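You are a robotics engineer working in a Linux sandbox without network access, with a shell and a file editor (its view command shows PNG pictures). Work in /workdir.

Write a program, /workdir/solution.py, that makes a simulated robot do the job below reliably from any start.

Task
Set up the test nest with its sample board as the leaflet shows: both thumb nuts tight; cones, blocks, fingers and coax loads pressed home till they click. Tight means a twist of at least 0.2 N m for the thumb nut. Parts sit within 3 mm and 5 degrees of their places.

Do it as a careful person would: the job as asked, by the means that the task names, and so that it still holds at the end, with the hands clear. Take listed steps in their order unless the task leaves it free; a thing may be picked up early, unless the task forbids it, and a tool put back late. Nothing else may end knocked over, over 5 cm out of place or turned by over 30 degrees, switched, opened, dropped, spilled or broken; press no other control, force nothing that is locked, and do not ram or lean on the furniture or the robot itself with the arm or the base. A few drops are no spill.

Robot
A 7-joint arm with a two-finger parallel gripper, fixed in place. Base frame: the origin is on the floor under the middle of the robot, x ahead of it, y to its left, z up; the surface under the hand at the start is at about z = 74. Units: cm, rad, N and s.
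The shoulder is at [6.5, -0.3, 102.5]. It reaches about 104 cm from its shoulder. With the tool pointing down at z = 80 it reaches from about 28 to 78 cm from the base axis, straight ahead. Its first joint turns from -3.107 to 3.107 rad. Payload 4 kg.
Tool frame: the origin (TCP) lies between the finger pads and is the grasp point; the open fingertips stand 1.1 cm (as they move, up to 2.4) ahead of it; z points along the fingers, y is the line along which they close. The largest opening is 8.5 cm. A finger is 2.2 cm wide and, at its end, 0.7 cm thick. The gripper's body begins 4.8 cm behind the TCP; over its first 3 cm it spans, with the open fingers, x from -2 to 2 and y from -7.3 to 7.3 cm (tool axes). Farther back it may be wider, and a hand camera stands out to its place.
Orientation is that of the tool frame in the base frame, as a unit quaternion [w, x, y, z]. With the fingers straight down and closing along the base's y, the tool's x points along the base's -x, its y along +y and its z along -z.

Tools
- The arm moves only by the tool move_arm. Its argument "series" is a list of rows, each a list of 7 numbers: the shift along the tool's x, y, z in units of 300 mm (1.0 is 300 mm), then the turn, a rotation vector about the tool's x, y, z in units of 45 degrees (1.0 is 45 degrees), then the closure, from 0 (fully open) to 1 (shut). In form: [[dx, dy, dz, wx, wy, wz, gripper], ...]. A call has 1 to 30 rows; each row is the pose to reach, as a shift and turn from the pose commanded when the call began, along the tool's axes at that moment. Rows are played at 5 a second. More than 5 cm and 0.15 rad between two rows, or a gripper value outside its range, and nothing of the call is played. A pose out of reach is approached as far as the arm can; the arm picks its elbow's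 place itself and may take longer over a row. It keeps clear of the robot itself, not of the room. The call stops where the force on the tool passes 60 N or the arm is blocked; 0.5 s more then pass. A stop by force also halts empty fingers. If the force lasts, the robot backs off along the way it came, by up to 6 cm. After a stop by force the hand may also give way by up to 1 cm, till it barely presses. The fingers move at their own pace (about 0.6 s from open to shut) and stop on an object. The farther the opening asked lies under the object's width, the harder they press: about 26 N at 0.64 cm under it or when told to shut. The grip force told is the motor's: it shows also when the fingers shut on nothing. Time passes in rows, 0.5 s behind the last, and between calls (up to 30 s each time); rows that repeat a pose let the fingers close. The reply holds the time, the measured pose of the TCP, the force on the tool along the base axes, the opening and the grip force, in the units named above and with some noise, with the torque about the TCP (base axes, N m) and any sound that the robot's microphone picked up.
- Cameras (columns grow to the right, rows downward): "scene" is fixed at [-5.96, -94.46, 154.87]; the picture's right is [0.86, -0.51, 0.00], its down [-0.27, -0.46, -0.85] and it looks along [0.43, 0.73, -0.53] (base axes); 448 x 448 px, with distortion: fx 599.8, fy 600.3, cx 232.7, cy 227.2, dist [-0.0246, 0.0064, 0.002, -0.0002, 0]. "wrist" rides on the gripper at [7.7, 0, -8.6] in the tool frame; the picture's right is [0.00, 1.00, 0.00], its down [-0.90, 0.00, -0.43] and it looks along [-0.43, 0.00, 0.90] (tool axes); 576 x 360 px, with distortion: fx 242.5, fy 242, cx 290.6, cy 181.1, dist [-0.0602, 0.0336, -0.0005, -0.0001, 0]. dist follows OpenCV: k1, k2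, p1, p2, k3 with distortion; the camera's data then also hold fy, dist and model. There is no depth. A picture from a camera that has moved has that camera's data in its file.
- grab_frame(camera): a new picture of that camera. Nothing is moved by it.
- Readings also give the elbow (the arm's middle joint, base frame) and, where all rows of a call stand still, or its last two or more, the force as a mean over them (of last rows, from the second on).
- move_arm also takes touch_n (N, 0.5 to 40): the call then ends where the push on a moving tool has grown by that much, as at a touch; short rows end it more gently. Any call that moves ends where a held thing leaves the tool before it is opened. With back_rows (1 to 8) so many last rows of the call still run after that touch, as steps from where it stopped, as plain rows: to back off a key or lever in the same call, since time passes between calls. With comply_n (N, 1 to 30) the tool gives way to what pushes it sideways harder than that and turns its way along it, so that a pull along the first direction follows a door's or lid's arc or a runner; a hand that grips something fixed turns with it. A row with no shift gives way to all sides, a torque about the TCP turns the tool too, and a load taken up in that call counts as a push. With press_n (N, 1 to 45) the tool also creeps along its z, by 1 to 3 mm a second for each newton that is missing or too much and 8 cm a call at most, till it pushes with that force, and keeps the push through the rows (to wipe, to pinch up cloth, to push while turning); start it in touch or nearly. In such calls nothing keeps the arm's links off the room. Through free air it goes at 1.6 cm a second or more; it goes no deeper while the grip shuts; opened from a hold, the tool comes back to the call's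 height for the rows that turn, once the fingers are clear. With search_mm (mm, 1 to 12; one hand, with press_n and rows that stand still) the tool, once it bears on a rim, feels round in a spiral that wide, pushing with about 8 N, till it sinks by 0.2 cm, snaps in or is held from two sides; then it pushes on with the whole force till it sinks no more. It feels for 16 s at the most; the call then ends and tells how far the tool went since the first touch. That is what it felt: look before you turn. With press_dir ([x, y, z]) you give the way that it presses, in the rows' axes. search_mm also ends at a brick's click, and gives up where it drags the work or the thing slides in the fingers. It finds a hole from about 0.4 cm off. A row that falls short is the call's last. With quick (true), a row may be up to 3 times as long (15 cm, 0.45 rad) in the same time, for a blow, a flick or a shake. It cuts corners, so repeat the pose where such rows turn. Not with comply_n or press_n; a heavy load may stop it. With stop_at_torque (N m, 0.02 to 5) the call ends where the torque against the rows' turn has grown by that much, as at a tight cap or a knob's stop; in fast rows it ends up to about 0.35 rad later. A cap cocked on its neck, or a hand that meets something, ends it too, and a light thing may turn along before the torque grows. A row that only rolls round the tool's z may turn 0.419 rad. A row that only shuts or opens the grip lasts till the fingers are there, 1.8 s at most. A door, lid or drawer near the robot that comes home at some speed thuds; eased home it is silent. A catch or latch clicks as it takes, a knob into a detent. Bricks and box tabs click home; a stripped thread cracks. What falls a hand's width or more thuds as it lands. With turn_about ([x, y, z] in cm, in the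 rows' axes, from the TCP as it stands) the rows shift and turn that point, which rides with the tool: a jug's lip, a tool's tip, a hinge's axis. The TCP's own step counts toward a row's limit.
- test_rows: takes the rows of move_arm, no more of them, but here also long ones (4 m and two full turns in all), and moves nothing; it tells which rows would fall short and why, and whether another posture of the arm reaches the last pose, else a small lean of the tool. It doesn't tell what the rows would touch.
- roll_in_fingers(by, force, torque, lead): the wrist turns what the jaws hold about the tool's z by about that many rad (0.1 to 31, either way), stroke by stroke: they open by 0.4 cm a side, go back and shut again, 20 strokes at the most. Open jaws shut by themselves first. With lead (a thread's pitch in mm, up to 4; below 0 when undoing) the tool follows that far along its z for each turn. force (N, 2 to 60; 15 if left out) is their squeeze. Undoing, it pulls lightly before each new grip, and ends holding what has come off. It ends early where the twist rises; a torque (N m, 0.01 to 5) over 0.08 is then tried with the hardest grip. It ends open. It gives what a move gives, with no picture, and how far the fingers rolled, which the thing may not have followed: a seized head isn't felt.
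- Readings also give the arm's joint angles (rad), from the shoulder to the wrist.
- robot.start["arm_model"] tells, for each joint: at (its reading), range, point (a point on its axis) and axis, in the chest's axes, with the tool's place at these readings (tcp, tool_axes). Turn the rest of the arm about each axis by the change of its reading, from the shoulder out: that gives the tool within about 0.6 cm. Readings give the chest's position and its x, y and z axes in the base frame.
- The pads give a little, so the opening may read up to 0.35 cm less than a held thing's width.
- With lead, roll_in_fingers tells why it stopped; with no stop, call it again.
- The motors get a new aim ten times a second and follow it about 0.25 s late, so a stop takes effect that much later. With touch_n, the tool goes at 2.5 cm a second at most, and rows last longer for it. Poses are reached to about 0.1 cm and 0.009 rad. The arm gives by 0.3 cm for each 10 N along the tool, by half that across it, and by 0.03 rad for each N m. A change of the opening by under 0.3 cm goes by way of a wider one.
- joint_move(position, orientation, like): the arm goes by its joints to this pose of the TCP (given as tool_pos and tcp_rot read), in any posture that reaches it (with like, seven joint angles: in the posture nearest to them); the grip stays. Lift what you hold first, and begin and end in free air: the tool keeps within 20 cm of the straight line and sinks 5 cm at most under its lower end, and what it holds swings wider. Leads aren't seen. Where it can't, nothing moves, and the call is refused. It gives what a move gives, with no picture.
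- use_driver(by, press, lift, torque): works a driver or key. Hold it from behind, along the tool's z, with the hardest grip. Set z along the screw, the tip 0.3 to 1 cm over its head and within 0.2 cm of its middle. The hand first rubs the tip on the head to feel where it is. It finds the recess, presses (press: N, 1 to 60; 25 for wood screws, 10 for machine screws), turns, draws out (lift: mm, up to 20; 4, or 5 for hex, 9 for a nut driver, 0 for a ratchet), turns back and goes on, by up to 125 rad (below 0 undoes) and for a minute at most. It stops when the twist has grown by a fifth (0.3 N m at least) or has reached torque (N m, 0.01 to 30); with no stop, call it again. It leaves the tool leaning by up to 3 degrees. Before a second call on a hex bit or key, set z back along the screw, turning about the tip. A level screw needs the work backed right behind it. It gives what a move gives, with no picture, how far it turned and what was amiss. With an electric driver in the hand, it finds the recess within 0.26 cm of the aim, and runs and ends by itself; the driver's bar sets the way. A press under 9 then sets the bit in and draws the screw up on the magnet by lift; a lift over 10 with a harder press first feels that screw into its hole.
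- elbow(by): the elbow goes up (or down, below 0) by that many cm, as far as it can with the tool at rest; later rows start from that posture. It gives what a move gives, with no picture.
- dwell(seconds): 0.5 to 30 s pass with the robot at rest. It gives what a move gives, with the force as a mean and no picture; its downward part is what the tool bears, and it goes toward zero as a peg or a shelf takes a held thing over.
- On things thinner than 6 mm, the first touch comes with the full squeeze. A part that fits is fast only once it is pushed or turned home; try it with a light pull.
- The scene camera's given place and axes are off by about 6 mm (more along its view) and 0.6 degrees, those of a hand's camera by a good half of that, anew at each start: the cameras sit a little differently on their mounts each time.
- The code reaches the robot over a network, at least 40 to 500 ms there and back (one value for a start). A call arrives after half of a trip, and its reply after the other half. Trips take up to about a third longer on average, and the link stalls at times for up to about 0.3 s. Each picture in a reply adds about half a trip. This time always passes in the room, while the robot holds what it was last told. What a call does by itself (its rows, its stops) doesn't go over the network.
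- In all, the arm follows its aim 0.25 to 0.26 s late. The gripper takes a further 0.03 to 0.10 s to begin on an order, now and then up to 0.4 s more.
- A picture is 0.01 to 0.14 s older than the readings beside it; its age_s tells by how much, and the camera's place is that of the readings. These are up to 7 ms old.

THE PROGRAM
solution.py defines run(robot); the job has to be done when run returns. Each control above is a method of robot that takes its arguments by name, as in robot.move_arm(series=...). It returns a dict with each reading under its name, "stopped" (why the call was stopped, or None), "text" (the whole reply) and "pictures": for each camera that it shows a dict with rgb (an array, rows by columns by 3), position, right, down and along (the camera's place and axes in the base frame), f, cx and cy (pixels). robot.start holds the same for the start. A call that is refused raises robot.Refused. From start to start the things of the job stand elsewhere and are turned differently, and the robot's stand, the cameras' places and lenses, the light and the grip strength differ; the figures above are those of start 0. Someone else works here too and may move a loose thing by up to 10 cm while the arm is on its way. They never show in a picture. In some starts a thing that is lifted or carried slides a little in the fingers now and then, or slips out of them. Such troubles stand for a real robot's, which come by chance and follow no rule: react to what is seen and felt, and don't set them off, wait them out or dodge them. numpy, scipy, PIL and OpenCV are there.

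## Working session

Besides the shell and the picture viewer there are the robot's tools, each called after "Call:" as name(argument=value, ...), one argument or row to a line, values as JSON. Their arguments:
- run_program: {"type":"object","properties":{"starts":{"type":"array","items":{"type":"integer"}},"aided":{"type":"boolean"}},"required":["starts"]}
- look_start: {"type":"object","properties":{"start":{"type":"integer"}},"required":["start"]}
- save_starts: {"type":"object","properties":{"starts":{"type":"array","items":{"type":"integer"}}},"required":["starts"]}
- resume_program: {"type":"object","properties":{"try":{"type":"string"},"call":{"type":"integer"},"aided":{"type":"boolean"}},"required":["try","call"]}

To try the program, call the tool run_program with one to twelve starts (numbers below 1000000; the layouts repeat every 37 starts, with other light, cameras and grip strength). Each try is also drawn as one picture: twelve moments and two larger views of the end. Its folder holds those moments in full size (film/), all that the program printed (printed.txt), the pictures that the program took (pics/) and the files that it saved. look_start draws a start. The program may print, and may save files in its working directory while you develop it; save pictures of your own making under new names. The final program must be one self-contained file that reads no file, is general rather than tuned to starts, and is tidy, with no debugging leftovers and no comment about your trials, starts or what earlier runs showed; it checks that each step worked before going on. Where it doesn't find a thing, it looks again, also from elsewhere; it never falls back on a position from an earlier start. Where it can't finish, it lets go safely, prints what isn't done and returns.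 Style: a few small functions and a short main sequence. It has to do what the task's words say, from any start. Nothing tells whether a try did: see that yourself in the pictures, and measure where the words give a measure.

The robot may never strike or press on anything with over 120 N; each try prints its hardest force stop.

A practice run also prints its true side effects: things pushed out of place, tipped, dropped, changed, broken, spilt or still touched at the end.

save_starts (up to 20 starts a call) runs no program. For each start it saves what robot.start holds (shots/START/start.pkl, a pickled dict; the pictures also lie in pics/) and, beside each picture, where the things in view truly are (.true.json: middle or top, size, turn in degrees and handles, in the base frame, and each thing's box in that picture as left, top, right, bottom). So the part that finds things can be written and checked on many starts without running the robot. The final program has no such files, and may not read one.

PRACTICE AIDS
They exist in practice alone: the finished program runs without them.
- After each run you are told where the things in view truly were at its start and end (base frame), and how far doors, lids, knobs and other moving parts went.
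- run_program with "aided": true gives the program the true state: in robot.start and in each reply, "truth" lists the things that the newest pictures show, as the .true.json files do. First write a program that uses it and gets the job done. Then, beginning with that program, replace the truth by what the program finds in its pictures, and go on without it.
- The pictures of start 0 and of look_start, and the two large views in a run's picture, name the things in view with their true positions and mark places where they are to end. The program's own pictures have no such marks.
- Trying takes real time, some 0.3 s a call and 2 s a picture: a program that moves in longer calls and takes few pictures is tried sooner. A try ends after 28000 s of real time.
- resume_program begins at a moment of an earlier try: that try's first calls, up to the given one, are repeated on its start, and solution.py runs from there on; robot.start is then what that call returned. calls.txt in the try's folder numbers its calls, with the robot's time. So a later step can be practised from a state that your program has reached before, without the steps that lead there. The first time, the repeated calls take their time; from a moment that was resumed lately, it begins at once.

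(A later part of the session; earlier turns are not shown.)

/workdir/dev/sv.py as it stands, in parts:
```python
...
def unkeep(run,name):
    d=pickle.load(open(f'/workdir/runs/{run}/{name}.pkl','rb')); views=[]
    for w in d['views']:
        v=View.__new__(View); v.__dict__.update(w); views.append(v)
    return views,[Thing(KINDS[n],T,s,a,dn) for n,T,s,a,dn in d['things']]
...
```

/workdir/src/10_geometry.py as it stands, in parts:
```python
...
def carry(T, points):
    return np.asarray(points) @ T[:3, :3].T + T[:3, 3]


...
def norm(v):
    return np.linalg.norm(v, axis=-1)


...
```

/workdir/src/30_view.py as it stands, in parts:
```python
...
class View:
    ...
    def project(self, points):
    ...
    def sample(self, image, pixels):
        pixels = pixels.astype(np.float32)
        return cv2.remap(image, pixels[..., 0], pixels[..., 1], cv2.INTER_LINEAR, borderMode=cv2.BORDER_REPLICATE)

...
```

```bash
cd /workdir; cat src/70_planning.py src/80_job.py
```

```text
# ---------------------------------------------------------------- room for the hand

COLUMN = Thing(Kind('robot', 0, Shape(rods=[rod(7, -5, 36)], step=1), [], []), shift(*SHOULDER[:2], BENCH))


class Room:
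    """The things that the hand has to keep clear of."""

    def __init__(self, things):
        self.things = [*things, COLUMN]
        self.points = np.vstack([thing.skin for thing in self.things])

    def clearance(self, T, opening, far=1.5):
        """The gap between the hand and the nearest thing, up to far."""
        boxes = hand_boxes(opening)
        local = carry(inv(T), self.points[norm(self.points - carry(T, (0, 0, -14))) < 24 + far])
        gap = far
        for part in boxes[:8], boxes[8:]:
            near = local[((local > part[:, :, 0].min(0) - far) & (local < part[:, :, 1].max(0) + far)).all(1)]
            over = np.abs(near[:, None] - part.mean(2)) - (part[:, :, 1] - part[:, :, 0]) / 2
            gap = min(gap, (norm(np.maximum(over, 0)) + np.minimum(over.max(2), 0)).min(initial=far))
        tips = carry(T, box_corners(boxes[[0, 1, 4, 5]]))
        return min(gap, self.gap(tips, far), carry(T, box_corners(boxes[8:]))[:, 2].min() - BENCH)

    def gap(self, points, far=1.5):
        """The gap between some points and the nearest thing, up to far."""
        middle = points.mean(0)
        reach = norm(points - middle).max() + far
        return min([far] + [thing.distance(points).min() for thing in self.things
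                            if norm(thing.at - middle) < thing.shape.radius + reach])


def box_corners(boxes):
    return np.vstack([boxes[:, range(3), sides] for sides in itertools.product((0, 1), repeat=3)])


def lowest_fingertip(T, opening):
    return carry(T, box_corners(hand_boxes(opening)[:8]))[:, 2].min()


def raised(T, z):
    """The pose lifted to a height, and drawn in or out as far as the arm needs for that."""
    outward = unit((T[:3, 3] - SHOULDER) * (1, 1, 0))
    for radial in 0, -1, -2, 2, -4, 4, -7, 7, -11, -16, -22:
        pose = shift(radial * outward + (z - T[2, 3]) * Z) @ T
        if joints_for(pose, 0.05 * (radial == 0)) is not None:
            return pose
    return None


def route(start, goal, room, opening, load=()):
    """Rows that lead up, across and down clear of all things; load holds the points of a held thing."""
    def gap(T, headroom=0.0, far=2.5):
        points = carry(T, load) if len(load) else np.zeros((0, 3))
        below = min(points[:, 2].min(initial=np.inf), lowest_fingertip(T, opening)) - BENCH
        return min(room.clearance(T, opening, far), room.gap(points, far) if len(load) else far, below - headroom)

    ends = min(gap(start), gap(goal)) - 0.1
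    for lift in 0, 3, 6, 9, 13, 18, 24, 31:
        height = max(start[2, 3], goal[2, 3]) + lift
        A, B = raised(start, height), raised(goal, height)
        if A is None or B is None:
            continue
        q0, q1 = joints_for(A, 0.05), joints_for(B, 0.05)
        count = int(max(np.abs(q1 - q0).max() / 0.13, apart(A, B)[0] / 4)) + 2
        while True:
            across = [pose_for(q) for q in np.linspace(q0, q1, count)]
            if all(len(steps_between(*pair)) == 1 for pair in itertools.pairwise(across)):
                break
            count += 1
        up, down = (steps_between(*leg) if apart(*leg)[0] > 0.01 else [] for leg in ((start, A), (B, goal)))
        needed = min(2.4, 0.4 * apart(start, goal)[0] + 8 * apart(start, goal)[1])
        headroom = 3.5 * (apart(start, goal)[0] > 12)
        if all(gap(T, headroom) > needed for T in across) and all(gap(T) > min(ends, 1) for T in up + down):
            return up, across[1:], down
    return None


# ---------------------------------------------------------------- ways to take a thing and to leave it

@dataclass(eq=False)
class Grip:
    """Two opposite faces or lines of a thing: the frame's y crosses them, half gives their extent in x and z.

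    The fingertips stay above floor; fits tells whether the thing can be put into its seat like that.
    """
    frame: np.ndarray
    width: float
    half: tuple
    floor: float = -9.0
    fits: bool = True


@dataclass(eq=False)
class Plan:
    """A grasp (the tool's pose in the thing's frame), and the thing's poses where it is taken and left."""
    grasp: np.ndarray
    width: float
    opening: float
    source: np.ndarray
    cost: float
    target: np.ndarray = None
    short: float = 0.0


def across(z0, z1, width, floor=-9.0):
    return Grip(shift(0, 0, (z0 + z1) / 2), width, (0, (z1 - z0) / 2), floor)


def endwise(z0, z1):
    return Grip(shift(0, 0, (z0 + z1) / 2) @ turn(HALF / 2 * X), z1 - z0, (0.05, 0.05), fits=False)


SIDEWAYS = turn(HALF / 2 * Z)
GRIPS = {CONE: [across(0.4, 2.7, 1.4, 0.35), endwise(-1, 3.8)],
         BLOCK: [Grip(shift(0, 0, 1.5), 2.8, (0.9, 0.6), 0.85),
                 Grip(shift(0, 0, 1.06), 2.8, (0.7, 0.8), fits=False),
                 Grip(shift(0, 0, 1.06) @ SIDEWAYS, 1.8, (0.8, 0.8), fits=False)],
         BOARD: [Grip(shift(-1.4, 0, 0.5) @ spin, 3.2, (0.8, 0.2), 0.24) for spin in (UPRIGHT, SIDEWAYS)],
         SLEEVE: [across(2.5, 5, 2.18, 2.2), endwise(0, 5)],
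         PLATE: [Grip(shift(0, 0, 0.4), 5.02, (0.8, 0.4), -0.5)],
         NUT: [across(0.55, 1.5, 2.76, 0.3)],
         FINGER: [across(0, 1.37, 1.38, -1.2), endwise(-2.9, 1.37)],
         LOAD: [across(0.2, 1.05, 1.44, 0.15), endwise(0, 2.33)]}
OFFSETS = np.array(list(itertools.product(np.arange(-1.2, 1.21, 0.1), [0], np.arange(-0.3, 2.01, 0.05))))
FINGERTIP_GAP, RELEASE_GAP = 0.1, 0.35
# Tweaks of a grasp for tight places: a shift along the pads, a rise over the bench, a skew about the upright.
PLAIN = [(0, 0, 0)]
SHIFTED = [(-0.5, 0, 0), (0.5, 0, 0), (-0.8, 0, 0), (0.8, 0, 0), (0, 0.3, 0)]
SKEWED = [(side, rise, skew) for skew in (-0.25, 0.25, -0.5, 0.5) for side, rise, _ in PLAIN + SHIFTED[2:]]


def spins(kind):
    return [turn(angle * Z) for angle in np.arange(0, FULL - 1e-6, kind.period or FULL / 24)]


def is_upright(T):
    return T[2, 2] > 0.85


def levelled(thing):
    """A thing's pose; a round one that does not stand is turned about its axis till its y is level."""
    T = thing.pose
    return T if thing.kind.period or abs(T[2, 2]) > 0.97 else T @ turn(heading(T[2]) * Z)


def reachable(*poses):
    return all(joints_for(T) is not None for T in poses)


def seat_in_pads(grip, attitude, source, side, rise):
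    """Shifts the tool till its pads cover a grip best, with the fingertips over the floors; gives grasp and cover."""
    offsets = OFFSETS[np.abs(OFFSETS[:, 0] - side) < 0.05] if side else OFFSETS
    contact = np.array(list(itertools.product(np.linspace(-1, 1, 5), [0], np.linspace(-1, 1, 9))))
    x, _, z = np.moveaxis(contact * (grip.half[0], 0, grip.half[1]) @ attitude[:3, :3] - offsets[:, None], 2, 0)
    cover = (np.clip((1.05 - np.abs(x)) / 0.25, 0, 1) * np.clip((-z - 0.05) / 0.25, 0, 1)).mean(1)
    tips = offsets[:, None] + [(a, b * (grip.width / 2 + 1.2), 0) for a, b in corners(1.1, 1)]
    frame = grip.frame @ attitude
    cover *= carry(frame, tips)[..., 2].min(1) > grip.floor - 1e-6
    cover *= carry(source @ frame, tips)[..., 2].min(1) > BENCH + FINGERTIP_GAP + rise
    best = np.argmax(cover - 0.08 * np.abs(offsets[:, 0]) - 0.03 * np.abs(offsets[:, 2] - 0.9))
    return frame @ shift(offsets[best] - fingertip(grip.width) * Z), cover[best]


def ways_to_take(thing, room, pitches, fitting, tweaks=PLAIN):
    """Yields plans for taking a thing, with the tool pitched by one of these angles against its grip's z."""
    grips = [grip for grip in GRIPS[thing.shape] if grip.fits or not fitting]
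    pitches = [pitch for pitch in pitches if pitch >= 0 or thing.kind.period]
    for grip, spin, pitch, roll, (side, rise, skew) in itertools.product(
            grips, spins(thing.kind), np.radians(pitches), (0, HALF), tweaks):
        source = turn(skew * Z, carry(thing.pose, grip.frame[:3, 3])) @ levelled(thing) @ spin
        attitude = turn(pitch * Y) @ DOWN @ turn(roll * Z)
        tool = source @ grip.frame @ attitude
        if tool[2, 2] > -0.45 or abs(tool[2, 1]) > 0.45 or tool[2, 0] < -0.45:
            continue
        if joints_for(backed(tool, 1.5), 0.1) is None:
            continue
        grasp, cover = seat_in_pads(grip, attitude, source, side, rise)
        tool = source @ grasp
        if cover < (0.4 if fitting else 0.25) or not reachable(tool, backed(tool, 6), lifted(tool, 2)):
            continue
        skin = carry(inv(tool), thing.skin)
        span = 2 * np.abs(skin[np.abs(skin[:, 0]) < 1.2, 1]).max() if skew else grip.width
        for gap in 0.55, 0.3:
            free = min(room.clearance(backed(tool, by), span + 2 * gap) for by in (0, 2, 6))
            if free > 0.12:
                cost = (1 - cover + 0.25 / free + 2 * (0.55 - gap) + 1.5 * (1 + tool[2, 2]) + 2 * abs(skew)
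                        + 3 * abs(tool[2, 1]) * (abs(source[2, 2]) < 0.5) + 0.5 * (thing.kind.period == 0 and not grip.fits))
                yield Plan(grasp, grip.width, span + 2 * gap, source, cost)
                break


def ways_to_leave(plan, kind, goal, floor, stroke, room):
    """Yields (cost, target, short) for each way of bringing a held thing down to a goal over a given stroke."""
    opening = plan.width + 2 * RELEASE_GAP
    for spin in spins(kind):
        tool = goal @ spin @ plan.grasp
        if tool[2, 2] > -0.45 or abs(tool[2, 1]) > 0.45:
            continue
        short = max(0.0, floor + FINGERTIP_GAP - lowest_fingertip(tool, opening))
        tool = lifted(tool, short)
        if short < 1.4 and reachable(tool, lifted(tool, stroke + 2), backed(tool, 3)):
            free = min(room.clearance(lifted(tool, 0.15), plan.width),
                       *(room.clearance(T, opening) for T in (lifted(tool, 0.15), lifted(tool, 2), backed(tool, 2))))
            if free > 0.12:
                strain = np.abs(joints_for(tool)[[4, 6]]) @ (0.1, 0.05)
                yield 0.25 / free + 1.5 * (1 + tool[2, 2]) + short + strain, goal @ spin, short


def best_plan(takes, kind, goal, floor, stroke, room):
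    """The cheapest of the plans that can also leave the thing at a goal, or None."""
    leaves, best = {}, None
    for plan in sorted(takes, key=lambda plan: plan.cost):
        key = plan.grasp.round(2).tobytes()
        if key not in leaves and len(leaves) < 12:
            leaves[key] = list(ways_to_leave(plan, kind, goal, floor, stroke, room))
        first = joints_for(plan.source @ plan.grasp)
        for cost, target, short in leaves.get(key, ()):
            cost += plan.cost + 0.04 * abs(joints_for(lifted(target @ plan.grasp, short))[6] - first[6])
            if best is None or cost < best.cost:
                best = replace(plan, cost=cost, target=target, short=short)
    return best


@dataclass(eq=False)
class Seat:
    """Where a part belongs on its host, how far above that it first meets the nest, and whether it clicks home."""
    kind: Kind
    host: str
    pose: np.ndarray
    stroke: float
    clicks: bool = False


def plan_fitting(thing, seat, goal, room):
    """A plan that takes a thing straight to its seat, or None."""
    pitches = [0] if is_upright(thing.pose) else [] if thing.shape is NUT else [-45, -30, 30, 45]
    floor = goal[2, 3] if thing.shape is FINGER else BENCH
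    for tweaks in [PLAIN] if thing.shape is NUT else [PLAIN, SHIFTED[:2]]:
        plan = best_plan(ways_to_take(thing, room, pitches, True, tweaks), thing.kind, goal, floor, seat.stroke, room)
        if plan and plan.cost < 5:
            return plan
    return None


def free_spots(kind, room, outline, near):
    """Places on the bench within easy reach that have room all round, the best first."""
    cells = np.array(list(itertools.product(*[np.arange(-70, 70, 3.0)] * 2, [0]))) + (*SHOULDER[:2], BENCH)
    reach = norm((cells - SHOULDER)[:, :2])
    cells = cells[(reach > 34) & (reach < 66)]
    edge = np.array([cv2.pointPolygonTest(outline.astype(np.float32), tuple(cell[:2]), True) for cell in cells])
    free = np.minimum(cKDTree(room.points[:, :2]).query(cells[:, :2])[0], edge) - kind.shape.radius
    worth = np.minimum(free, 8) - 0.04 * norm(cells - near) - 0.1 * np.abs(norm((cells - SHOULDER)[:, :2]) - 54)
    spots = []
    for k in np.argsort(-worth):
        if free[k] > 1.5 and len(spots) < 4 and all(norm(cells[k] - spot) > 10 for spot in spots):
            spots.append(cells[k])
    return spots


def plan_staging(thing, seat, goal, room, outline):
    """A plan that puts a thing down where the next grasp can do more with it, or None."""
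    kind = thing.kind
    stands = [UPRIGHT] * (thing.shape not in (CONE, FINGER))
    lies = [resting(thing.shape, ON_SIDE)] * (not is_upright(thing.pose) or not stands)
    spots = free_spots(kind, room, outline, goal[:3, 3])
    for tweaks in PLAIN, SHIFTED, SKEWED:
        takes = list(ways_to_take(thing, room, range(-165, 181, 15), False, tweaks))
        for rest, spot in itertools.product(stands + lies, spots if takes else ()):
            outward = heading(spot - SHOULDER)
            for yaw in [0] if rest is UPRIGHT and not kind.period else HALF + np.radians([0, 45, -45, 90, -90, 180]):
                stage = shift(spot) @ turn((outward + yaw) * Z) @ rest
                plan = best_plan(takes, kind, stage, BENCH, 1, room)
                if plan and plan.short < 0.5 and (kind.shape is NUT and rest is not UPRIGHT
                                                  or plan_fitting(Thing(kind, plan.target), seat, goal, room)):
                    return plan
    return None


# ---------------------------------------------------------------- the bench as it is known

def seats(name, places, z, stroke, clicks=False, host='base'):
    return [Seat(KINDS[name], host, shift(x, y, z), stroke, clicks) for x, y in places]


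STEPS = [seats('cone', CONE_HOLES, DECK, 1.0, True),
         [seat for paint, x in POCKETS.items() for seat in seats(paint + ' block', [(x, 0)], DECK, 0.6, True)],
         seats('board', [(0, 0)], BOARD_SEAT, 1.1),
         seats('sleeve', POSTS, DECK, POST_TOP - DECK),
         seats('plate', [(0, 0)], PLATE_SEAT, POST_TOP - PLATE_SEAT),
         seats('nut', POSTS, PLATE_TOP, POST_TOP - PLATE_TOP),
         seats('finger', FINGER_HOLES, PLATE_TOP - PLATE_SEAT, 2.9, True, 'plate'),
         seats('load', JACKS, 3.65, 0.95, True)]
OVERHEAD = 105.0
ARCS = [((40, 0.38, 0.5), (60, 0.4, 0.38)), ((52, 0.15, 0.4), (66, 0.55, 0.3))]
ALL_ROUND = [(-2.4, 0), (-1.2, 0.25), (0, 0), (1.2, 0.25), (2.4, 0), (0, 0.6)]
FROM_ABOVE = [(0, 0.35), (-1.1, 0.2), (1.1, 0.2), (0, 0.8), (-0.5, 0.6), (0.5, 0.6), (0, 0), (0, 1.1)]


def radial_pose(azimuth, radius, tilt, z=OVERHEAD):
    """The tool at a radius from the shoulder's axis, with the camera outward and the fingers tilted outward."""
    return shift(*SHOULDER[:2], 0) @ turn(azimuth * Z) @ shift(radius, 0, z) @ turn(-tilt * Y) @ DOWN


class Work:
    """The arm, what is known of the bench, and the thing in the hand."""

    def __init__(self, robot):
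        self.arm, self.azimuths = Arm(robot), bench_azimuths(robot.start['pictures']['scene'])
        self.things, self.outline = [], None
        self.held, self.plan = None, None

    def named(self, name):
        return next((thing for thing in self.things if thing.kind.name == name), None)

    def others(self, thing=None):
        return [other for other in self.things if other is not thing and other is not self.held]

    def lacking(self, kind):
        return kind.count - sum(thing.kind is kind for thing in self.things)

    def goal(self, seat):
        return self.named(seat.host).pose @ seat.pose

    def look(self):
        view = self.arm.look()
        if self.named('leaflet'):
            view.cover(self.named('leaflet').skin)
        return view

    def travel(self, goal):
        """Takes the tool to a pose in free air."""
        arm = self.arm
        load = carry(inv(self.plan.grasp), self.held.shape.skin[::3]) if self.held else ()
        legs = route(arm.aim, goal, Room(self.others()), arm.opening, load)
        if legs is None:
            raise Mishap('no way leads there')
        up, over, down = legs
        change = joints_for(over[-1], 0.2) - arm.joints
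        if abs(change[2]) + 0.3 * abs(change[6]) < 0.45:
            arrived = arm.play(up + over + down)
        else:
            stops = np.linspace(-1, len(over) - 1, int(abs(change[0]) / 1.2) + 2).round().astype(int)[1:]
            arrived = (arm.play(up) and all(arm.swing(over[k], joints_for(over[k], 0.2)) for k in stops)
                       and arm.play(down))
        if not arrived:
            raise Mishap(f'the arm was stopped on its way ({arm.stopped})')

    def place(self, thing, pose):
        """Notes a thing's new pose; the parts that are fitted go with the base."""
        move = pose @ inv(thing.pose)
        for other in self.things:
            if other is thing or (other.done and thing.shape is BASE):
                other.pose = move @ other.pose


def bench_azimuths(picture):
    """The range of directions from the shoulder in which the scene camera shows the bench."""
    scene = View(picture, camera_pose(picture))
    pixels = np.argwhere(has_paint(scene.paints, 'bench'))[::7, ::-1]
    points = scene.on_level(pixels, BENCH) - SHOULDER
    return np.percentile(heading(points[norm(points[:, :2]) < 90].T), [1.5, 98.5])


def overview(work, arcs):
    """Pictures of the whole bench from arcs overhead, each given by its radius, tilt and step."""
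    arm = work.arm
    ends = sorted(work.azimuths, key=lambda end: abs(end - heading(arm.pose[:3, 3] - SHOULDER)))
    poses = []
    for radius, tilt, step in arcs:
        poses += [radial_pose(azimuth, radius, tilt) for azimuth in spread(*ends, step)]
        ends.reverse()
    if work.things:
        work.travel(poses[0])
    else:
        arm.line(lifted(arm.aim, max(0, OVERHEAD - arm.aim[2, 3])))
        arm.swing(poses[0], joints_for(poses[0], 0.2))
    views = []
    for pose in poses:
        arm.line(pose)
        views.append(work.look())
    return views


def views_round(work, point, distance, sides, count=3):
    """Pictures of a point from some of the given sides, each a yaw (0 has the camera outward) and a tilt."""
    views = []
    for yaw, tilt in sides:
        attitude = turn((heading(point - SHOULDER) + yaw) * Z) @ turn(-tilt * Y) @ DOWN
        camera = attitude @ work.arm.mount
        pose = shift(point - distance * camera[:3, 2] - camera[:3, 3]) @ attitude
        if len(views) < count and reachable(pose) and Room(work.others()).clearance(pose, work.arm.opening, 6) > 5:
            work.travel(pose)
            views.append(work.look())
    return views


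def find_all(work, views, fallen=False):
    """Adds the things that the pictures show and that are not yet known."""
    charts = Chart(views, work.outline, 0.6), Chart(views, work.outline)
    for kind in KINDS.values():
        if work.lacking(kind):
            work.things += search(kind, work.lacking(kind), charts[int(kind.shape.radius < 9)], work.others(), fallen)
            for view in views if kind.shape is LEAFLET and work.named('leaflet') else ():
                view.cover(work.named('leaflet').skin)


def survey(work):
    """Finds the things on the bench, and sets the hand camera right by the nest's base."""
    arm, kind, views = work.arm, KINDS['base'], []
    for arcs in ARCS:
        views += overview(work, arcs)
        work.outline = bench_outline(views)
        if not work.things:
            guesses = guesses_for(kind, Chart(views, work.outline, 0.6), [], False)
            base = max((settle(kind, T, views, []) for T in guesses[:2]), key=merit)
            arm.mount = calibrate([base], views, arm.mount)
            work.things = [settle(kind, base.pose, views, [])]
            work.things += search(KINDS['leaflet'], 1, Chart(views, work.outline, 0.6), work.things)
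            views += views_round(work, base.at, 27, ALL_ROUND, 6)
            arm.mount = calibrate(work.things[:1], views, arm.mount)
            for view in views if work.named('leaflet') else ():
                view.cover(work.named('leaflet').skin)
        find_all(work, views)
        log('survey', len(views), arm.mount[:3, 3], min((round(t.score, 2), t.kind.name) for t in work.things), [k.name for k in KINDS.values() if work.lacking(k)], time.process_time())
        keep('survey', views, work.things)
        if not any(map(work.lacking, KINDS.values())):
            return


def seek(work, kind, near, others):
    """Looks for a thing of a kind round a place, then all over the bench; gives it, or None."""
    looks = [lambda: views_round(work, near, 28, FROM_ABOVE)] * (near is not None)
    views = []
    for look in looks + [lambda arcs=arcs: overview(work, arcs) for arcs in ARCS]:
        fresh = look()
        for view in fresh if work.held else ():
            view.cover(carry(view.tool @ inv(work.plan.grasp), work.held.shape.skin))
        views += fresh
        found = search(kind, 1, Chart(views, work.outline), others, True) if views else []
        log('  seek', kind.name, len(views), [(t.score, t.at, t.pose[2, 2], t.askew) for t in found])
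        keep('seek', views, work.things + found)
        if found:
            return found[0]
    return None


def find_again(work, thing, near):
    """Notes where a thing has got to; one that is nowhere to be seen is struck off."""
    others = [other for other in work.others(thing) if not (other.done and thing.shape is BASE)]
    found = seek(work, thing.kind, near, others)
    if found:
        work.place(thing, found.pose)
        thing.askew = found.askew
    else:
        work.things.remove(thing)
```

```bash
cd /workdir; cat src/85_handling.py src/90_main.py dev/debug.py dev/build.sh dev/sv.py dev/sum.py dev/show.py dev/at.py dev/t14.py dev/t15.py dev/run_r.py
```

```text
# ---------------------------------------------------------------- taking a part and putting it down

def confirm(work, thing, views, enough=SEEN):
    """Fits a thing anew in close pictures; tells whether it is still where it was."""
    slack = ASKEW if len(views) > 1 else RESTING
    screens = screens_near(thing.at, work.others(thing))
    screens += [(work.held.shape, views[0].tool @ inv(work.plan.grasp))] if work.held else []
    found = refit(thing.kind, [thing.pose], views, slack, screens)
    pose, score = found.pose, found.score
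    log('  see', thing.kind.name, len(views), score, carry(pose, thing.shape.middle) - thing.at, apart(pose, thing.pose)[1] * 57.3)
    keep('see', views, work.things)
    if score > SEEN:
        work.place(thing, pose)
    return score > enough


def close_in(work, thing, plan):
    """Brings the open fingers round a thing, looking at it on the way; tells whether the plan still holds."""
    arm, planned = work.arm, thing.pose
    hold = inv(planned) @ plan.source @ plan.grasp
    arm.grip(plan.opening + 2)
    views = views_round(work, thing.at, 22, FROM_ABOVE[1:], 2) if thing.askew or thing.shape is BOARD else []
    work.travel(backed(planned @ hold, 6))
    if not confirm(work, thing, [work.look(), *views]):
        find_again(work, thing, thing.at)
        return False
    if apart(planned @ hold, thing.pose @ hold)[0] > 0.8 or apart(planned, thing.pose)[1] > 0.15:
        return False
    arm.grip(plan.opening)
    arm.home_in(backed(thing.pose @ hold, 4.5))
    if not arm.line(backed(thing.pose @ hold, 0.4), 0.5, touch_n=4):
        raise Mishap(f'the hand met something on its way to the {thing.kind.name}')
    if not confirm(work, thing, [work.look()], 0.15):
        arm.retreat(6)
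        return False
    arm.home_in(thing.pose @ hold)
    plan.source = thing.pose @ inv(planned) @ plan.source
    return True


def take(work, thing, plan):
    """Grips a thing and lifts it; tells whether it was there."""
    arm = work.arm
    if not close_in(work, thing, plan):
        return False
    arm.grip(0)
    plan.grasp = plan.grasp @ shift((inv(plan.source @ plan.grasp) @ arm.pose)[:3, 3] * (1, 0, 1))
    work.held, work.plan = thing, plan
    log('  gripped', arm.opening, plan.width, (inv(plan.source @ plan.grasp) @ arm.pose)[:3, 3], arm.force)
    if abs(arm.opening - plan.width) > 0.4:
        let_go(work)
        return False
    if not arm.line(lifted(arm.aim, 2), 0.7):
        raise Mishap(f'the {thing.kind.name} was not lifted ({arm.stopped})')
    return True


def let_go(work):
    """Opens the fingers a little and draws them back."""
    arm = work.arm
    work.held.pose = arm.pose @ inv(work.plan.grasp)
    arm.grip(max(work.plan.width, arm.opening) + 2 * RELEASE_GAP)
    work.held = None
    arm.retreat(3)


def check_hold(work, view):
    """Sees how the held thing sits in the fingers, and corrects the grasp if it has slid."""
    thing, plan = work.held, work.plan
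    expected = view.tool @ inv(plan.grasp)
    slack = np.array([0.3, 0.05, 0.3, 0.01, 0.1, 0.01])
    seen, score = fit(thing.shape, expected, [view], slack, axes=view.tool[:3, :3])
    slide = norm(view.project(carry(seen, thing.shape.skin)) - view.project(carry(expected, thing.shape.skin))).max()
    log('  hold', score, slide, (carry(seen, thing.shape.middle) - carry(expected, thing.shape.middle)) @ view.tool[:3, :3], rotvec(seen @ inv(expected)) @ view.tool[:3, :3] * 57.3, work.arm.opening)
    keep('hold', [view], [Thing(thing.kind, expected), Thing(thing.kind, seen)])
    if slide > 3 and score > 0.3:
        plan.grasp = inv(seen) @ view.tool


def put_down(work, target):
    """Lowers the held thing till the bench bears it, and lets go."""
    arm, thing = work.arm, work.held
    work.travel(lifted(target @ work.plan.grasp, work.plan.short + 2))
    check_hold(work, work.look())
    arm.home_in(lifted(target @ work.plan.grasp, work.plan.short + 0.7))
    arm.bear(4, 1.5)
    log('  put', arm.pose[:3, 3] - (target @ work.plan.grasp)[:3, 3], arm.force)
    let_go(work)
    thing.pose, thing.askew = target, False


def loose(work, kind):
    """The things of a kind that are not yet fitted; if none is known, one is looked for."""
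    if not any(thing.kind is kind and not thing.done for thing in work.things):
        found = seek(work, kind, None, work.others())
        if not found:
            raise Hopeless(f'no {kind.name} is to be seen')
        work.things.append(found)
    return [thing for thing in work.things if thing.kind is kind and not thing.done]


def fetch(work, seat):
    """Takes a part for a seat, or else moves one to where it can be taken."""
    goal, things = work.goal(seat), loose(work, seat.kind)
    direct = [(thing, plan_fitting(thing, seat, goal, Room(work.others(thing)))) for thing in things]
    direct = [(thing, plan) for thing, plan in direct if plan]
    if direct:
        thing, plan = min(direct, key=lambda pair: pair[1].cost)
        log(seat.kind.name, 'direct', plan.cost, plan.short, 'pitch', np.degrees(np.arccos(-plan.grasp[2, 2])), clock(work.arm), time.process_time())
        take(work, thing, plan)
        return
    for thing in things:
        plan = plan_staging(thing, seat, goal, Room(work.others(thing)), work.outline)
        if plan:
            log(seat.kind.name, 'staging', plan.cost, plan.short, clock(work.arm), time.process_time())
            if take(work, thing, plan):
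                put_down(work, plan.target)
            return
    raise Hopeless(f'there is no way to take the {seat.kind.name}')


# ---------------------------------------------------------------- fitting a part

def line_up(work, seat):
    """Holds the part just over its seat; gives the pose that the part is to have."""
    arm, plan, host = work.arm, work.plan, work.named(seat.host)
    target = inv(host.pose) @ plan.target
    hover = lifted(plan.target @ plan.grasp, seat.stroke + 1.5)
    camera_low = hover[2, 0] < -0.3
    there = camera_low and confirm(work, host, views_round(work, host.at, 22, FROM_ABOVE, 1))
    work.travel(hover)
    view = work.look()
    check_hold(work, view)
    if not (there or confirm(work, host, [view])):
        find_again(work, work.named('base'), host.at)
        plan.target = host.pose @ target
        raise Mishap('the nest has been moved')
    plan.target = host.pose @ target
    if not arm.home_in(lifted(plan.target @ plan.grasp, seat.stroke + 0.3)):
        raise Mishap(f'the arm was stopped over the nest ({arm.stopped})')


def proud(work):
    """How far the held part stands above its seat."""
    return work.arm.pose[2, 3] - (work.plan.target @ work.plan.grasp)[2, 3]


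def state(work, label):
    arm = work.arm
    log('  ' + label, arm.pose[:3, 3] - (work.plan.target @ work.plan.grasp)[:3, 3], arm.force, arm.opening, sounds(arm))


def enter(work, seat):
    """Lowers the part into its seat with a light push, feeling for the hole if it bears on the rim."""
    arm = work.arm
    arm.bear(5, seat.stroke + 0.8)
    state(work, 'bear')
    if proud(work) > seat.stroke - 0.25:
        arm.press(8, 1.6, search_mm=5)
        state(work, 'search')
    if arm.opening < work.plan.width - 0.5 or proud(work) > seat.stroke - 0.25:
        raise Mishap(f'the {seat.kind.name} did not go in')


def press_till_click(work, clicks):
    """Pushes harder and harder till a click is heard, then eases off; tells whether it came."""
    arm = work.arm
    for force in 20, 32, 44:
        if arm.clicks == clicks:
            arm.press(force, 1.6)
            state(work, f'press {force}')
    arm.press(2, 1.2)
    return arm.clicks > clicks


def push_on_top(work, thing, seat, clicks):
    """Pushes a part home with the shut fingertips; tells whether it went home."""
    arm, plan = work.arm, work.plan
    top = carry(plan.target, TOPS[thing.shape]) + fingertip(0) * Z
    poses = [shift(top) @ turn((heading(plan.target[:, 0] if thing.kind.period else work.named('base').pose[:, 0]) + yaw) * Z) @ DOWN
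             for yaw in np.arange(4) * HALF / 2]
    T = min((T for T in poses if reachable(T, lifted(T, 3))), key=lambda T: abs(joints_for(T)[6] - arm.joints[6]))
    arm.grip(0)
    work.travel(lifted(T, 3))
    keep('top', [work.look()], work.things)
    arm.home_in(lifted(T, 2))
    arm.bear(5, 2.5)
    log('  top', arm.pose[:3, 3] - T[:3, 3], arm.force)
    home = press_till_click(work, clicks) if seat.clicks else arm.pose[2, 3] - T[2, 3] < 0.2
    log('  top', arm.pose[:3, 3] - T[:3, 3], arm.force, home)
    arm.retreat(3)
    return home


TOPS = {CONE: (0, 0, 3.8), BLOCK: (0, 0, 2.12), BOARD: (-1.4, 0, 0.72), PLATE: (0, 0, 0.8), FINGER: (0, 0, 1.37),
        LOAD: (0, 0, 2.33)}


def tighten(work):
    """Runs the nut down its post and tightens it; tells whether it is tight on the plate."""
    arm = work.arm
    for _ in range(7):
        arm.note(arm.robot.roll_in_fingers(by=31, force=20, torque=NUT_TORQUE, lead=NUT_PITCH))
        arm.aim = arm.pose
        state(work, 'roll')
        if arm.stopped:
            break
    keep('nut', [work.look()], work.things)
    return proud(work) < 0.3


NUT_TORQUE, NUT_PITCH = 0.35, 1.25


def fit_part(work, seat):
    """Fits the held part into its seat."""
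    arm, thing, clicks = work.arm, work.held, work.arm.clicks
    line_up(work, seat)
    enter(work, seat)
    if thing.shape is NUT:
        home = tighten(work)
        arm.opening = min(arm.opening, work.plan.width + 0.5)
    elif seat.clicks:
        home = work.plan.short == 0 and press_till_click(work, clicks)
    else:
        home = abs(proud(work)) < 0.2 or thing.shape is SLEEVE
    let_go(work)
    thing.pose, thing.askew = work.plan.target, False
    thing.done = home or (thing.shape in TOPS and push_on_top(work, thing, seat, clicks))
    if not thing.done:
        find_again(work, thing, thing.at)
        raise Mishap(f'the {seat.kind.name} did not go home')


def recover(work):
    """Draws the hand clear after a mishap, and looks for a part that it has lost."""
    arm, thing = work.arm, work.held
    arm.aim = arm.pose
    if thing:
        arm.grip(0)
    if thing and arm.opening < 0.4:
        let_go(work)
        find_again(work, thing, np.r_[thing.at[:2], BENCH])
    elif thing:
        arm.line(lifted(arm.aim, 2))
    else:
        arm.retreat(4)


def fill(work, seat):
    """Gets a part into a seat, trying again after mishaps."""
    for _ in range(10):
        try:
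            if not work.held:
                fetch(work, seat)
            if work.held:
                return fit_part(work, seat)
        except (Mishap, work.arm.robot.Refused) as mishap:
            log('MISHAP', mishap, clock(work.arm), work.arm.pose[:3, 3], work.arm.opening)
            keep('mishap', [work.look()], work.things)
            recover(work)
    raise Hopeless(f'the {seat.kind.name} could not be fitted')


def run(robot):
    import traceback
    work = Work(robot)
    todo = list(itertools.chain(*STEPS))
    try:
        survey(work)
        while todo:
            fill(work, todo[0])
            todo.pop(0)
        keep('end', views_round(work, work.named('base').at, 25, FROM_ABOVE), work.things)
    except Exception as e:
        log(''.join(traceback.format_exception(e)[-3:]))
    summary(work, todo)


import pickle, time, os
np.set_printoptions(precision=2, suppress=True, linewidth=250)
_LOG, _N = [], [0, 0]
def log(*a):
    line = ' '.join(str('%.2f' % x if isinstance(x, (float, np.floating)) else x) for x in a)
    _LOG.append(line); open('log.txt', 'a').write(line + '\n')
def keep(name, views, things):
    _N[0] += 1; log('  [%03d_%s]' % (_N[0], name))
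    pickle.dump(dict(views=[{k: v for k, v in view.__dict__.items() if k not in ('tones', 'paints')} for view in views],
                     things=[(t.kind.name, t.pose, t.score, t.askew, t.done) for t in things]), open('%03d_%s.pkl' % (_N[0], name), 'wb'))
def sounds(arm):
    return [line[:110] for line in arm.text.split('\n') if not line.startswith(('time', 'tool_pos', 'tcp_rot', 'wrist_f', 'moment', 'grip', 'joint', 'elbow', 'chest', 'mean f'))]
def clock(arm): return 't=' + arm.text.split('\n')[0].split()[-1]
def trace(arm):
    open('trace.txt', 'a').write(' | '.join(l for l in arm.text.split('\n') if not l.startswith(('chest', 'elbow', 'joints allow'))) + '\n')
def summary(work, todo):
    bad = [l[:70] for l in _LOG if l.startswith(('MISHAP', '  File', 'Hopeless'))]
    print('left', len(todo), todo[0].kind.name if todo else '', 'cpu', round(time.process_time()), 'seeks', sum('seek ' in l for l in _LOG), len(bad), bad[:3], _LOG[-1][-150:] if todo else '')
#!/bin/bash
# usage: build.sh [runfile]  - development build
cd /workdir; cat src/[1-8]*.py dev/debug.py ${1:-src/90_main.py} > solution.py; python3 -c "exec(open('solution.py').read())" && wc -l solution.py
import pickle,time,glob,json,sys,os
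for f in sorted(glob.glob('/workdir/src/[1-8]*.py')): exec(compile(open(f).read(),f,'exec'))
np.set_printoptions(precision=2,suppress=True,linewidth=200)
def P(x,y,z,yaw=0): return shift(x,y,z)@turn(yaw*Z)
def load(k,run='009'):
    d=f'/workdir/runs/{run}_start{k}/'; pics=[pickle.load(open(d+f'S{i}.pkl','rb')) for i in range(len(glob.glob(d+'S*.pkl')))]
    views=[]
    for p in pics:
        T=shift(p['tool_pos']); T[:3,:3]=p['R']; views.append(View(p,T,inv(T)@camera_pose(p))); [views[-1].cover(carry(T,list(itertools.product(*(b+[-.2,.2]))))) for b in hand_boxes(8.54)[:8]]
    truth=json.load(open(f'/workdir/shots/{k%37}/pics/000_scene.true.json'))
    truth=truth if isinstance(truth,list) else truth['things']
    for p in pics:
        for t in p['truth'] or []:
            if not any(o['name']==t['name'] and norm(np.subtract(o['centre'],t['centre']))<.6 for o in truth): truth.append(t)
    return views,truth
class Th:
    def __init__(s,shape,pose,name=''): s.shape=shape; s.pose=pose; s.name=name
    at=property(lambda s:s.pose[:3,3])
SH={'test nest base':BASE,'sample board':BOARD,'spacer sleeve':SLEEVE,'press plate':PLATE,'guide cone':CONE,'probe block':BLOCK,'thumb nut':NUT,'push finger':FINGER}
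def true_things(truth):
    out=[]
    for t in truth:
        sh=SH.get(t['name'])
        if sh is None: print('other',t); continue
        c=np.array(t['centre']); y=np.radians(t['yaw'])
        if t['name']=='push finger':
            if t['tilt']<80: continue
            T=P(*c,y)@turn(np.pi/2*X)@shift(-sh.middle)
        elif t['tilt']>2: continue
        else: T=P(c[0],c[1],t['foot_top_z'][0]+(1 if sh is CONE else 0),y)
        out.append(Th(sh,T,t['name']))
    return out
def draw(view,items,S=3,crop=None):
    im=cv2.resize(view.rgb[:,:,::-1],None,fx=S,fy=S,interpolation=cv2.INTER_CUBIC)
    for sh,T in items:
        e=visible_edges(view,sh,T,[i for i in items if i[1] is not T])[0]
        if len(e):
            for u in view.project(carry(T,e)): cv2.circle(im,tuple(int(x) for x in ((u+.5)*S-.5)*16),11,(255,0,255),-1,cv2.LINE_AA,4)
    if crop is not None:
        c,w,h=crop; u=view.project(np.array([c],float))[0]*S; im=cv2.getRectSubPix(im,(w,h),(float(u[0]),float(u[1])))
    return im
def unkeep(run,name):
    d=pickle.load(open(f'/workdir/runs/{run}/{name}.pkl','rb')); views=[]
    for w in d['views']:
        v=View.__new__(View); v.__dict__.update(w); views.append(v)
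    return views,[Thing(KINDS[n],T,s,a,dn) for n,T,s,a,dn in d['things']]
def crop(view,im,c,w,h,S):
    u=view.project(np.array([c],float))[0]*S; return cv2.getRectSubPix(im,(w,h),(float(u[0]),float(u[1])))
import sys,glob,re
run=sys.argv[1]; sel=sys.argv[2:]
for d in sorted(glob.glob(f'/workdir/runs/{run}_start*'),key=lambda d:int(d.split('start')[-1])):
    k=d.split('start')[-1]
    if sel and k not in sel: continue
    L=open(d+'/log.txt').read().split('\n'); cur=''; last=''; n=0; print('== start',k)
    for i,l in enumerate(L):
        if re.match(r'\w.* (direct|staging)',l): cur=' '.join(l.split()[:3])+' '+re.search(r't=\S+',l).group(0); n+=1
        f=l.split(); nxt=L[i+1].strip() if i+1<len(L) and L[i+1].startswith('  [') else ''
        show=(l.startswith(('MISHAP','  seek','  search','  press 32','  press 44','  undo','  note')) or (l.startswith('  hold') and (float(f[2])>2.5 or float(f[1])<0.35))
              or (l.startswith('survey') and "['" in l) or (l.startswith('  see ') and float(re.search(r' \d (\d\.\d\d) ',l).group(1))<0.45) or (l.startswith('  top') and 'False' in l))
        if show:
            l=re.sub(r"np\.float64\((.{5}).*?\)",r'\1',l); l=re.sub(r'(\d\.\d\d)\d+',r'\1',l); l=re.sub(r"'the tool went since the first touch",'went',l); l=re.sub(r"stopped in row \d+: ",'',l); l=re.sub(r' +',' ',l)
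            if l[:30]==last[:30] and l.startswith('MISHAP no way'): continue
            print(f'[{cur}]' if cur else '',l[:135],nxt); last=l; cur=''
# usage: show.py run name[:view][@x,y,z] ... ; draws kept views with overlay
exec(open('/workdir/dev/sv.py').read())
run=sys.argv[1]; ims=[]; S=float(os.environ.get('S',1.1)); ov=int(os.environ.get('OV',0))
for a in sys.argv[2:]:
    n,_,i=a.partition(':'); f=glob.glob(f'runs/{run}/{n}*.pkl')[0]
    views,things=unkeep(run,os.path.basename(f)[:-4])
    for v in [views[int(i)]] if i else views[:4]:
        im=draw(v,[(t.shape,t.pose) for t in things if ov and t.shape is not LEAFLET],3 if S>1.5 else 2)
        k=3 if S>1.5 else 2
        im=cv2.resize(im,None,fx=S/k,fy=S/k,interpolation=cv2.INTER_AREA)
        if S>1.5: h,w=im.shape[:2]; im=im[max(0,int(h*.45)-200):int(h*.45)+200, w//2-300:w//2+300]
        cv2.putText(im,a,(4,14),0,.5,(0,0,255)); ims.append(im)
if len(ims)%2 and len(ims)>1: ims.append(0*ims[0])
cv2.imwrite('v/a.png',np.vstack([np.hstack(ims[i:i+2]) for i in range(0,len(ims),2)]))
# usage: at.py run/name x,y,z [n] ... : crops of the n nearest views round a point, raw and with known things
exec(open('/workdir/dev/sv.py').read())
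rows=[]; W=int(os.environ.get('W',240)); S=int(os.environ.get('S',3))
for a,p in zip(sys.argv[1::2],sys.argv[2::2]):
    run,n=a.split('/'); f=glob.glob(f'runs/{run}/{n}*.pkl')[0]; at=np.array(eval(p),float)
    views,things=unkeep(run,os.path.basename(f)[:-4])
    vs=sorted([v for v in views if v.shows(at[None])[0]],key=lambda v:norm(v.eye-at))[:4]
    it=[(t.shape,t.pose) for t in things if t.shape is not LEAFLET and norm(t.at-at)<t.shape.radius+8]
    rows.append(np.hstack([crop(v,draw(v,it*(i==4),S),at,W,W,S) for i,v in enumerate((vs*4)[:4]+vs[:1])]))
cv2.imwrite('v/a.png',np.vstack(rows))
exec(open('/workdir/dev/sv.py').read())
for run in sys.argv[1:]:
    views,things=unkeep(run,'survey')
    class W(Work):
        def __init__(s): s.things=things[:2]; s.held=None; s.outline=bench_outline(views[:-5])
    w=W(); t0=time.time(); find_all(w,views)
    print(run,round(time.time()-t0),[k.name for k in KINDS.values() if w.lacking(k)],sorted((round(t.score,2),t.kind.name) for t in w.things)[:4])
exec(open('/workdir/dev/sv.py').read())
things=[Thing(KINDS[n],T,s,a,d) for n,T,s,a,d in pickle.load(open('dev/fing0.pkl','rb'))]
outline=bench_outline(unkeep('017_start0','001_survey')[0][:-5])
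plate=[t for t in things if t.kind.name=='plate'][0]
for seat in STEPS[6]+STEPS[7]:
    goal=[t for t in things if t.kind.name==seat.host][0].pose@seat.pose
    for k in range(3):
        t0=time.time(); L=[t for t in things if t.kind is seat.kind and not t.done]
        D=[(t,plan_fitting(t,seat,goal,Room([o for o in things if o is not t]))) for t in L]; D=[d for d in D if d[1]]
        if D:
            t,p=min(D,key=lambda d:d[1].cost); print('direct',t.at,p.cost,p.short,(p.target@p.grasp)[2,:3],time.time()-t0); t.pose=p.target; t.done=True; break
        for t in L:
            p=plan_staging(t,seat,goal,Room([o for o in things if o is not t]),outline)
            if p: print('stage',t.at,p.cost,(p.source@p.grasp)[2,:3],p.target[:3,3],time.time()-t0); t.pose=p.target; break


def run(robot):
    import traceback
    work = Work.__new__(Work); arm = work.arm = Arm.__new__(Arm)
    arm.robot, arm.closure, arm.clicks = robot, 0.6, 0
    arm.note(robot.start); arm.aim = arm.pose
    d = pickle.load(open('/workdir/dev/resume.pkl', 'rb'))
    work.things = [Thing(KINDS[n], T, s, a, dn) for n, T, s, a, dn in d['things']]
    work.outline, work.azimuths, arm.mount, arm.told_mount, work.held, work.plan = d['outline'], d['az'], d['mount'], d['told'], None, None
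    todo = list(itertools.chain(*STEPS))[sum(t.done for t in work.things):]
    try:
        while todo:
            fill(work, todo[0])
            todo.pop(0)
        keep('end', views_round(work, work.named('base').at, 25, FROM_ABOVE), work.things)
    except Exception as e:
        log(''.join(traceback.format_exception(e)[-3:]))
    summary(work, todo)
```

View /workdir/start0/pics/000_scene.png

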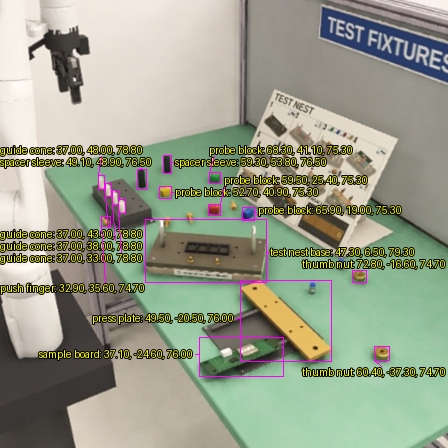

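```bash
cd /workdir; ls runs; ls runs/019_start3 | head -30; cat > dev/leaf.py <<'E'
exec(open('/workdir/dev/sv.py').read())
ims=[]
for k in range(1,13):
    views,things=unkeep(f'019_start{k}','001_survey')
    L=[t for t in things if t.kind.name=='leaflet'][0]
    u,w=np.meshgrid(np.linspace(-21.2,21.2,424),np.linspace(30.4,0,304))
    pts=carry(L.pose,np.stack([u,0*u,w],-1).reshape(-1,3))
    best=None
    for v in views:
        px=v.project(pts); ok=((px>0)&(px<(575,359))).all(1)&((pts-v.eye)@v.pose[:3,2]>1)
        s=ok.mean()/norm(v.eye-L.at)
        if best is None or s>best[0]: best=(s,v,px)
    _,v,px=best
    ims.append(v.sample(v.rgb,px.reshape(304,424,2))[:,:,::-1])
cv2.imwrite('v/a.png',np.vstack([np.hstack(ims[i:i+3]) for i in range(0,12,3)]))
E
python3 dev/leaf.py
```

```text
002_start1
004_start0
005_start0
006_start0
007_start0
008_start0
008_start1
008_start2
008_start3
009_start0
009_start1
009_start10
009_start11
009_start2
009_start3
009_start4
009_start5
009_start6
009_start7
009_start8
009_start9
010_start0
010_start12
010_start13
010_start14
010_start2
010_start7
011_start7
012_start7
013_start0
014_start0
014_start2
014_start37
014_start7
015_start0
016_start0
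017_start0
018_start0
019_start1
019_start10
019_start11
019_start12
019_start2
019_start3
019_start4
019_start5
019_start6
019_start7
019_start8
019_start9
001_survey.pkl
002_see.pkl
003_see.pkl
004_hold.pkl
005_see.pkl
006_see.pkl
007_see.pkl
008_hold.pkl
009_see.pkl
010_see.pkl
011_see.pkl
012_hold.pkl
013_see.pkl
014_see.pkl
015_see.pkl
016_hold.pkl
017_see.pkl
018_see.pkl
019_see.pkl
020_hold.pkl
021_see.pkl
022_see.pkl
023_see.pkl
024_hold.pkl
025_see.pkl
026_see.pkl
027_see.pkl
028_hold.pkl
029_see.pkl
030_see.pkl
```

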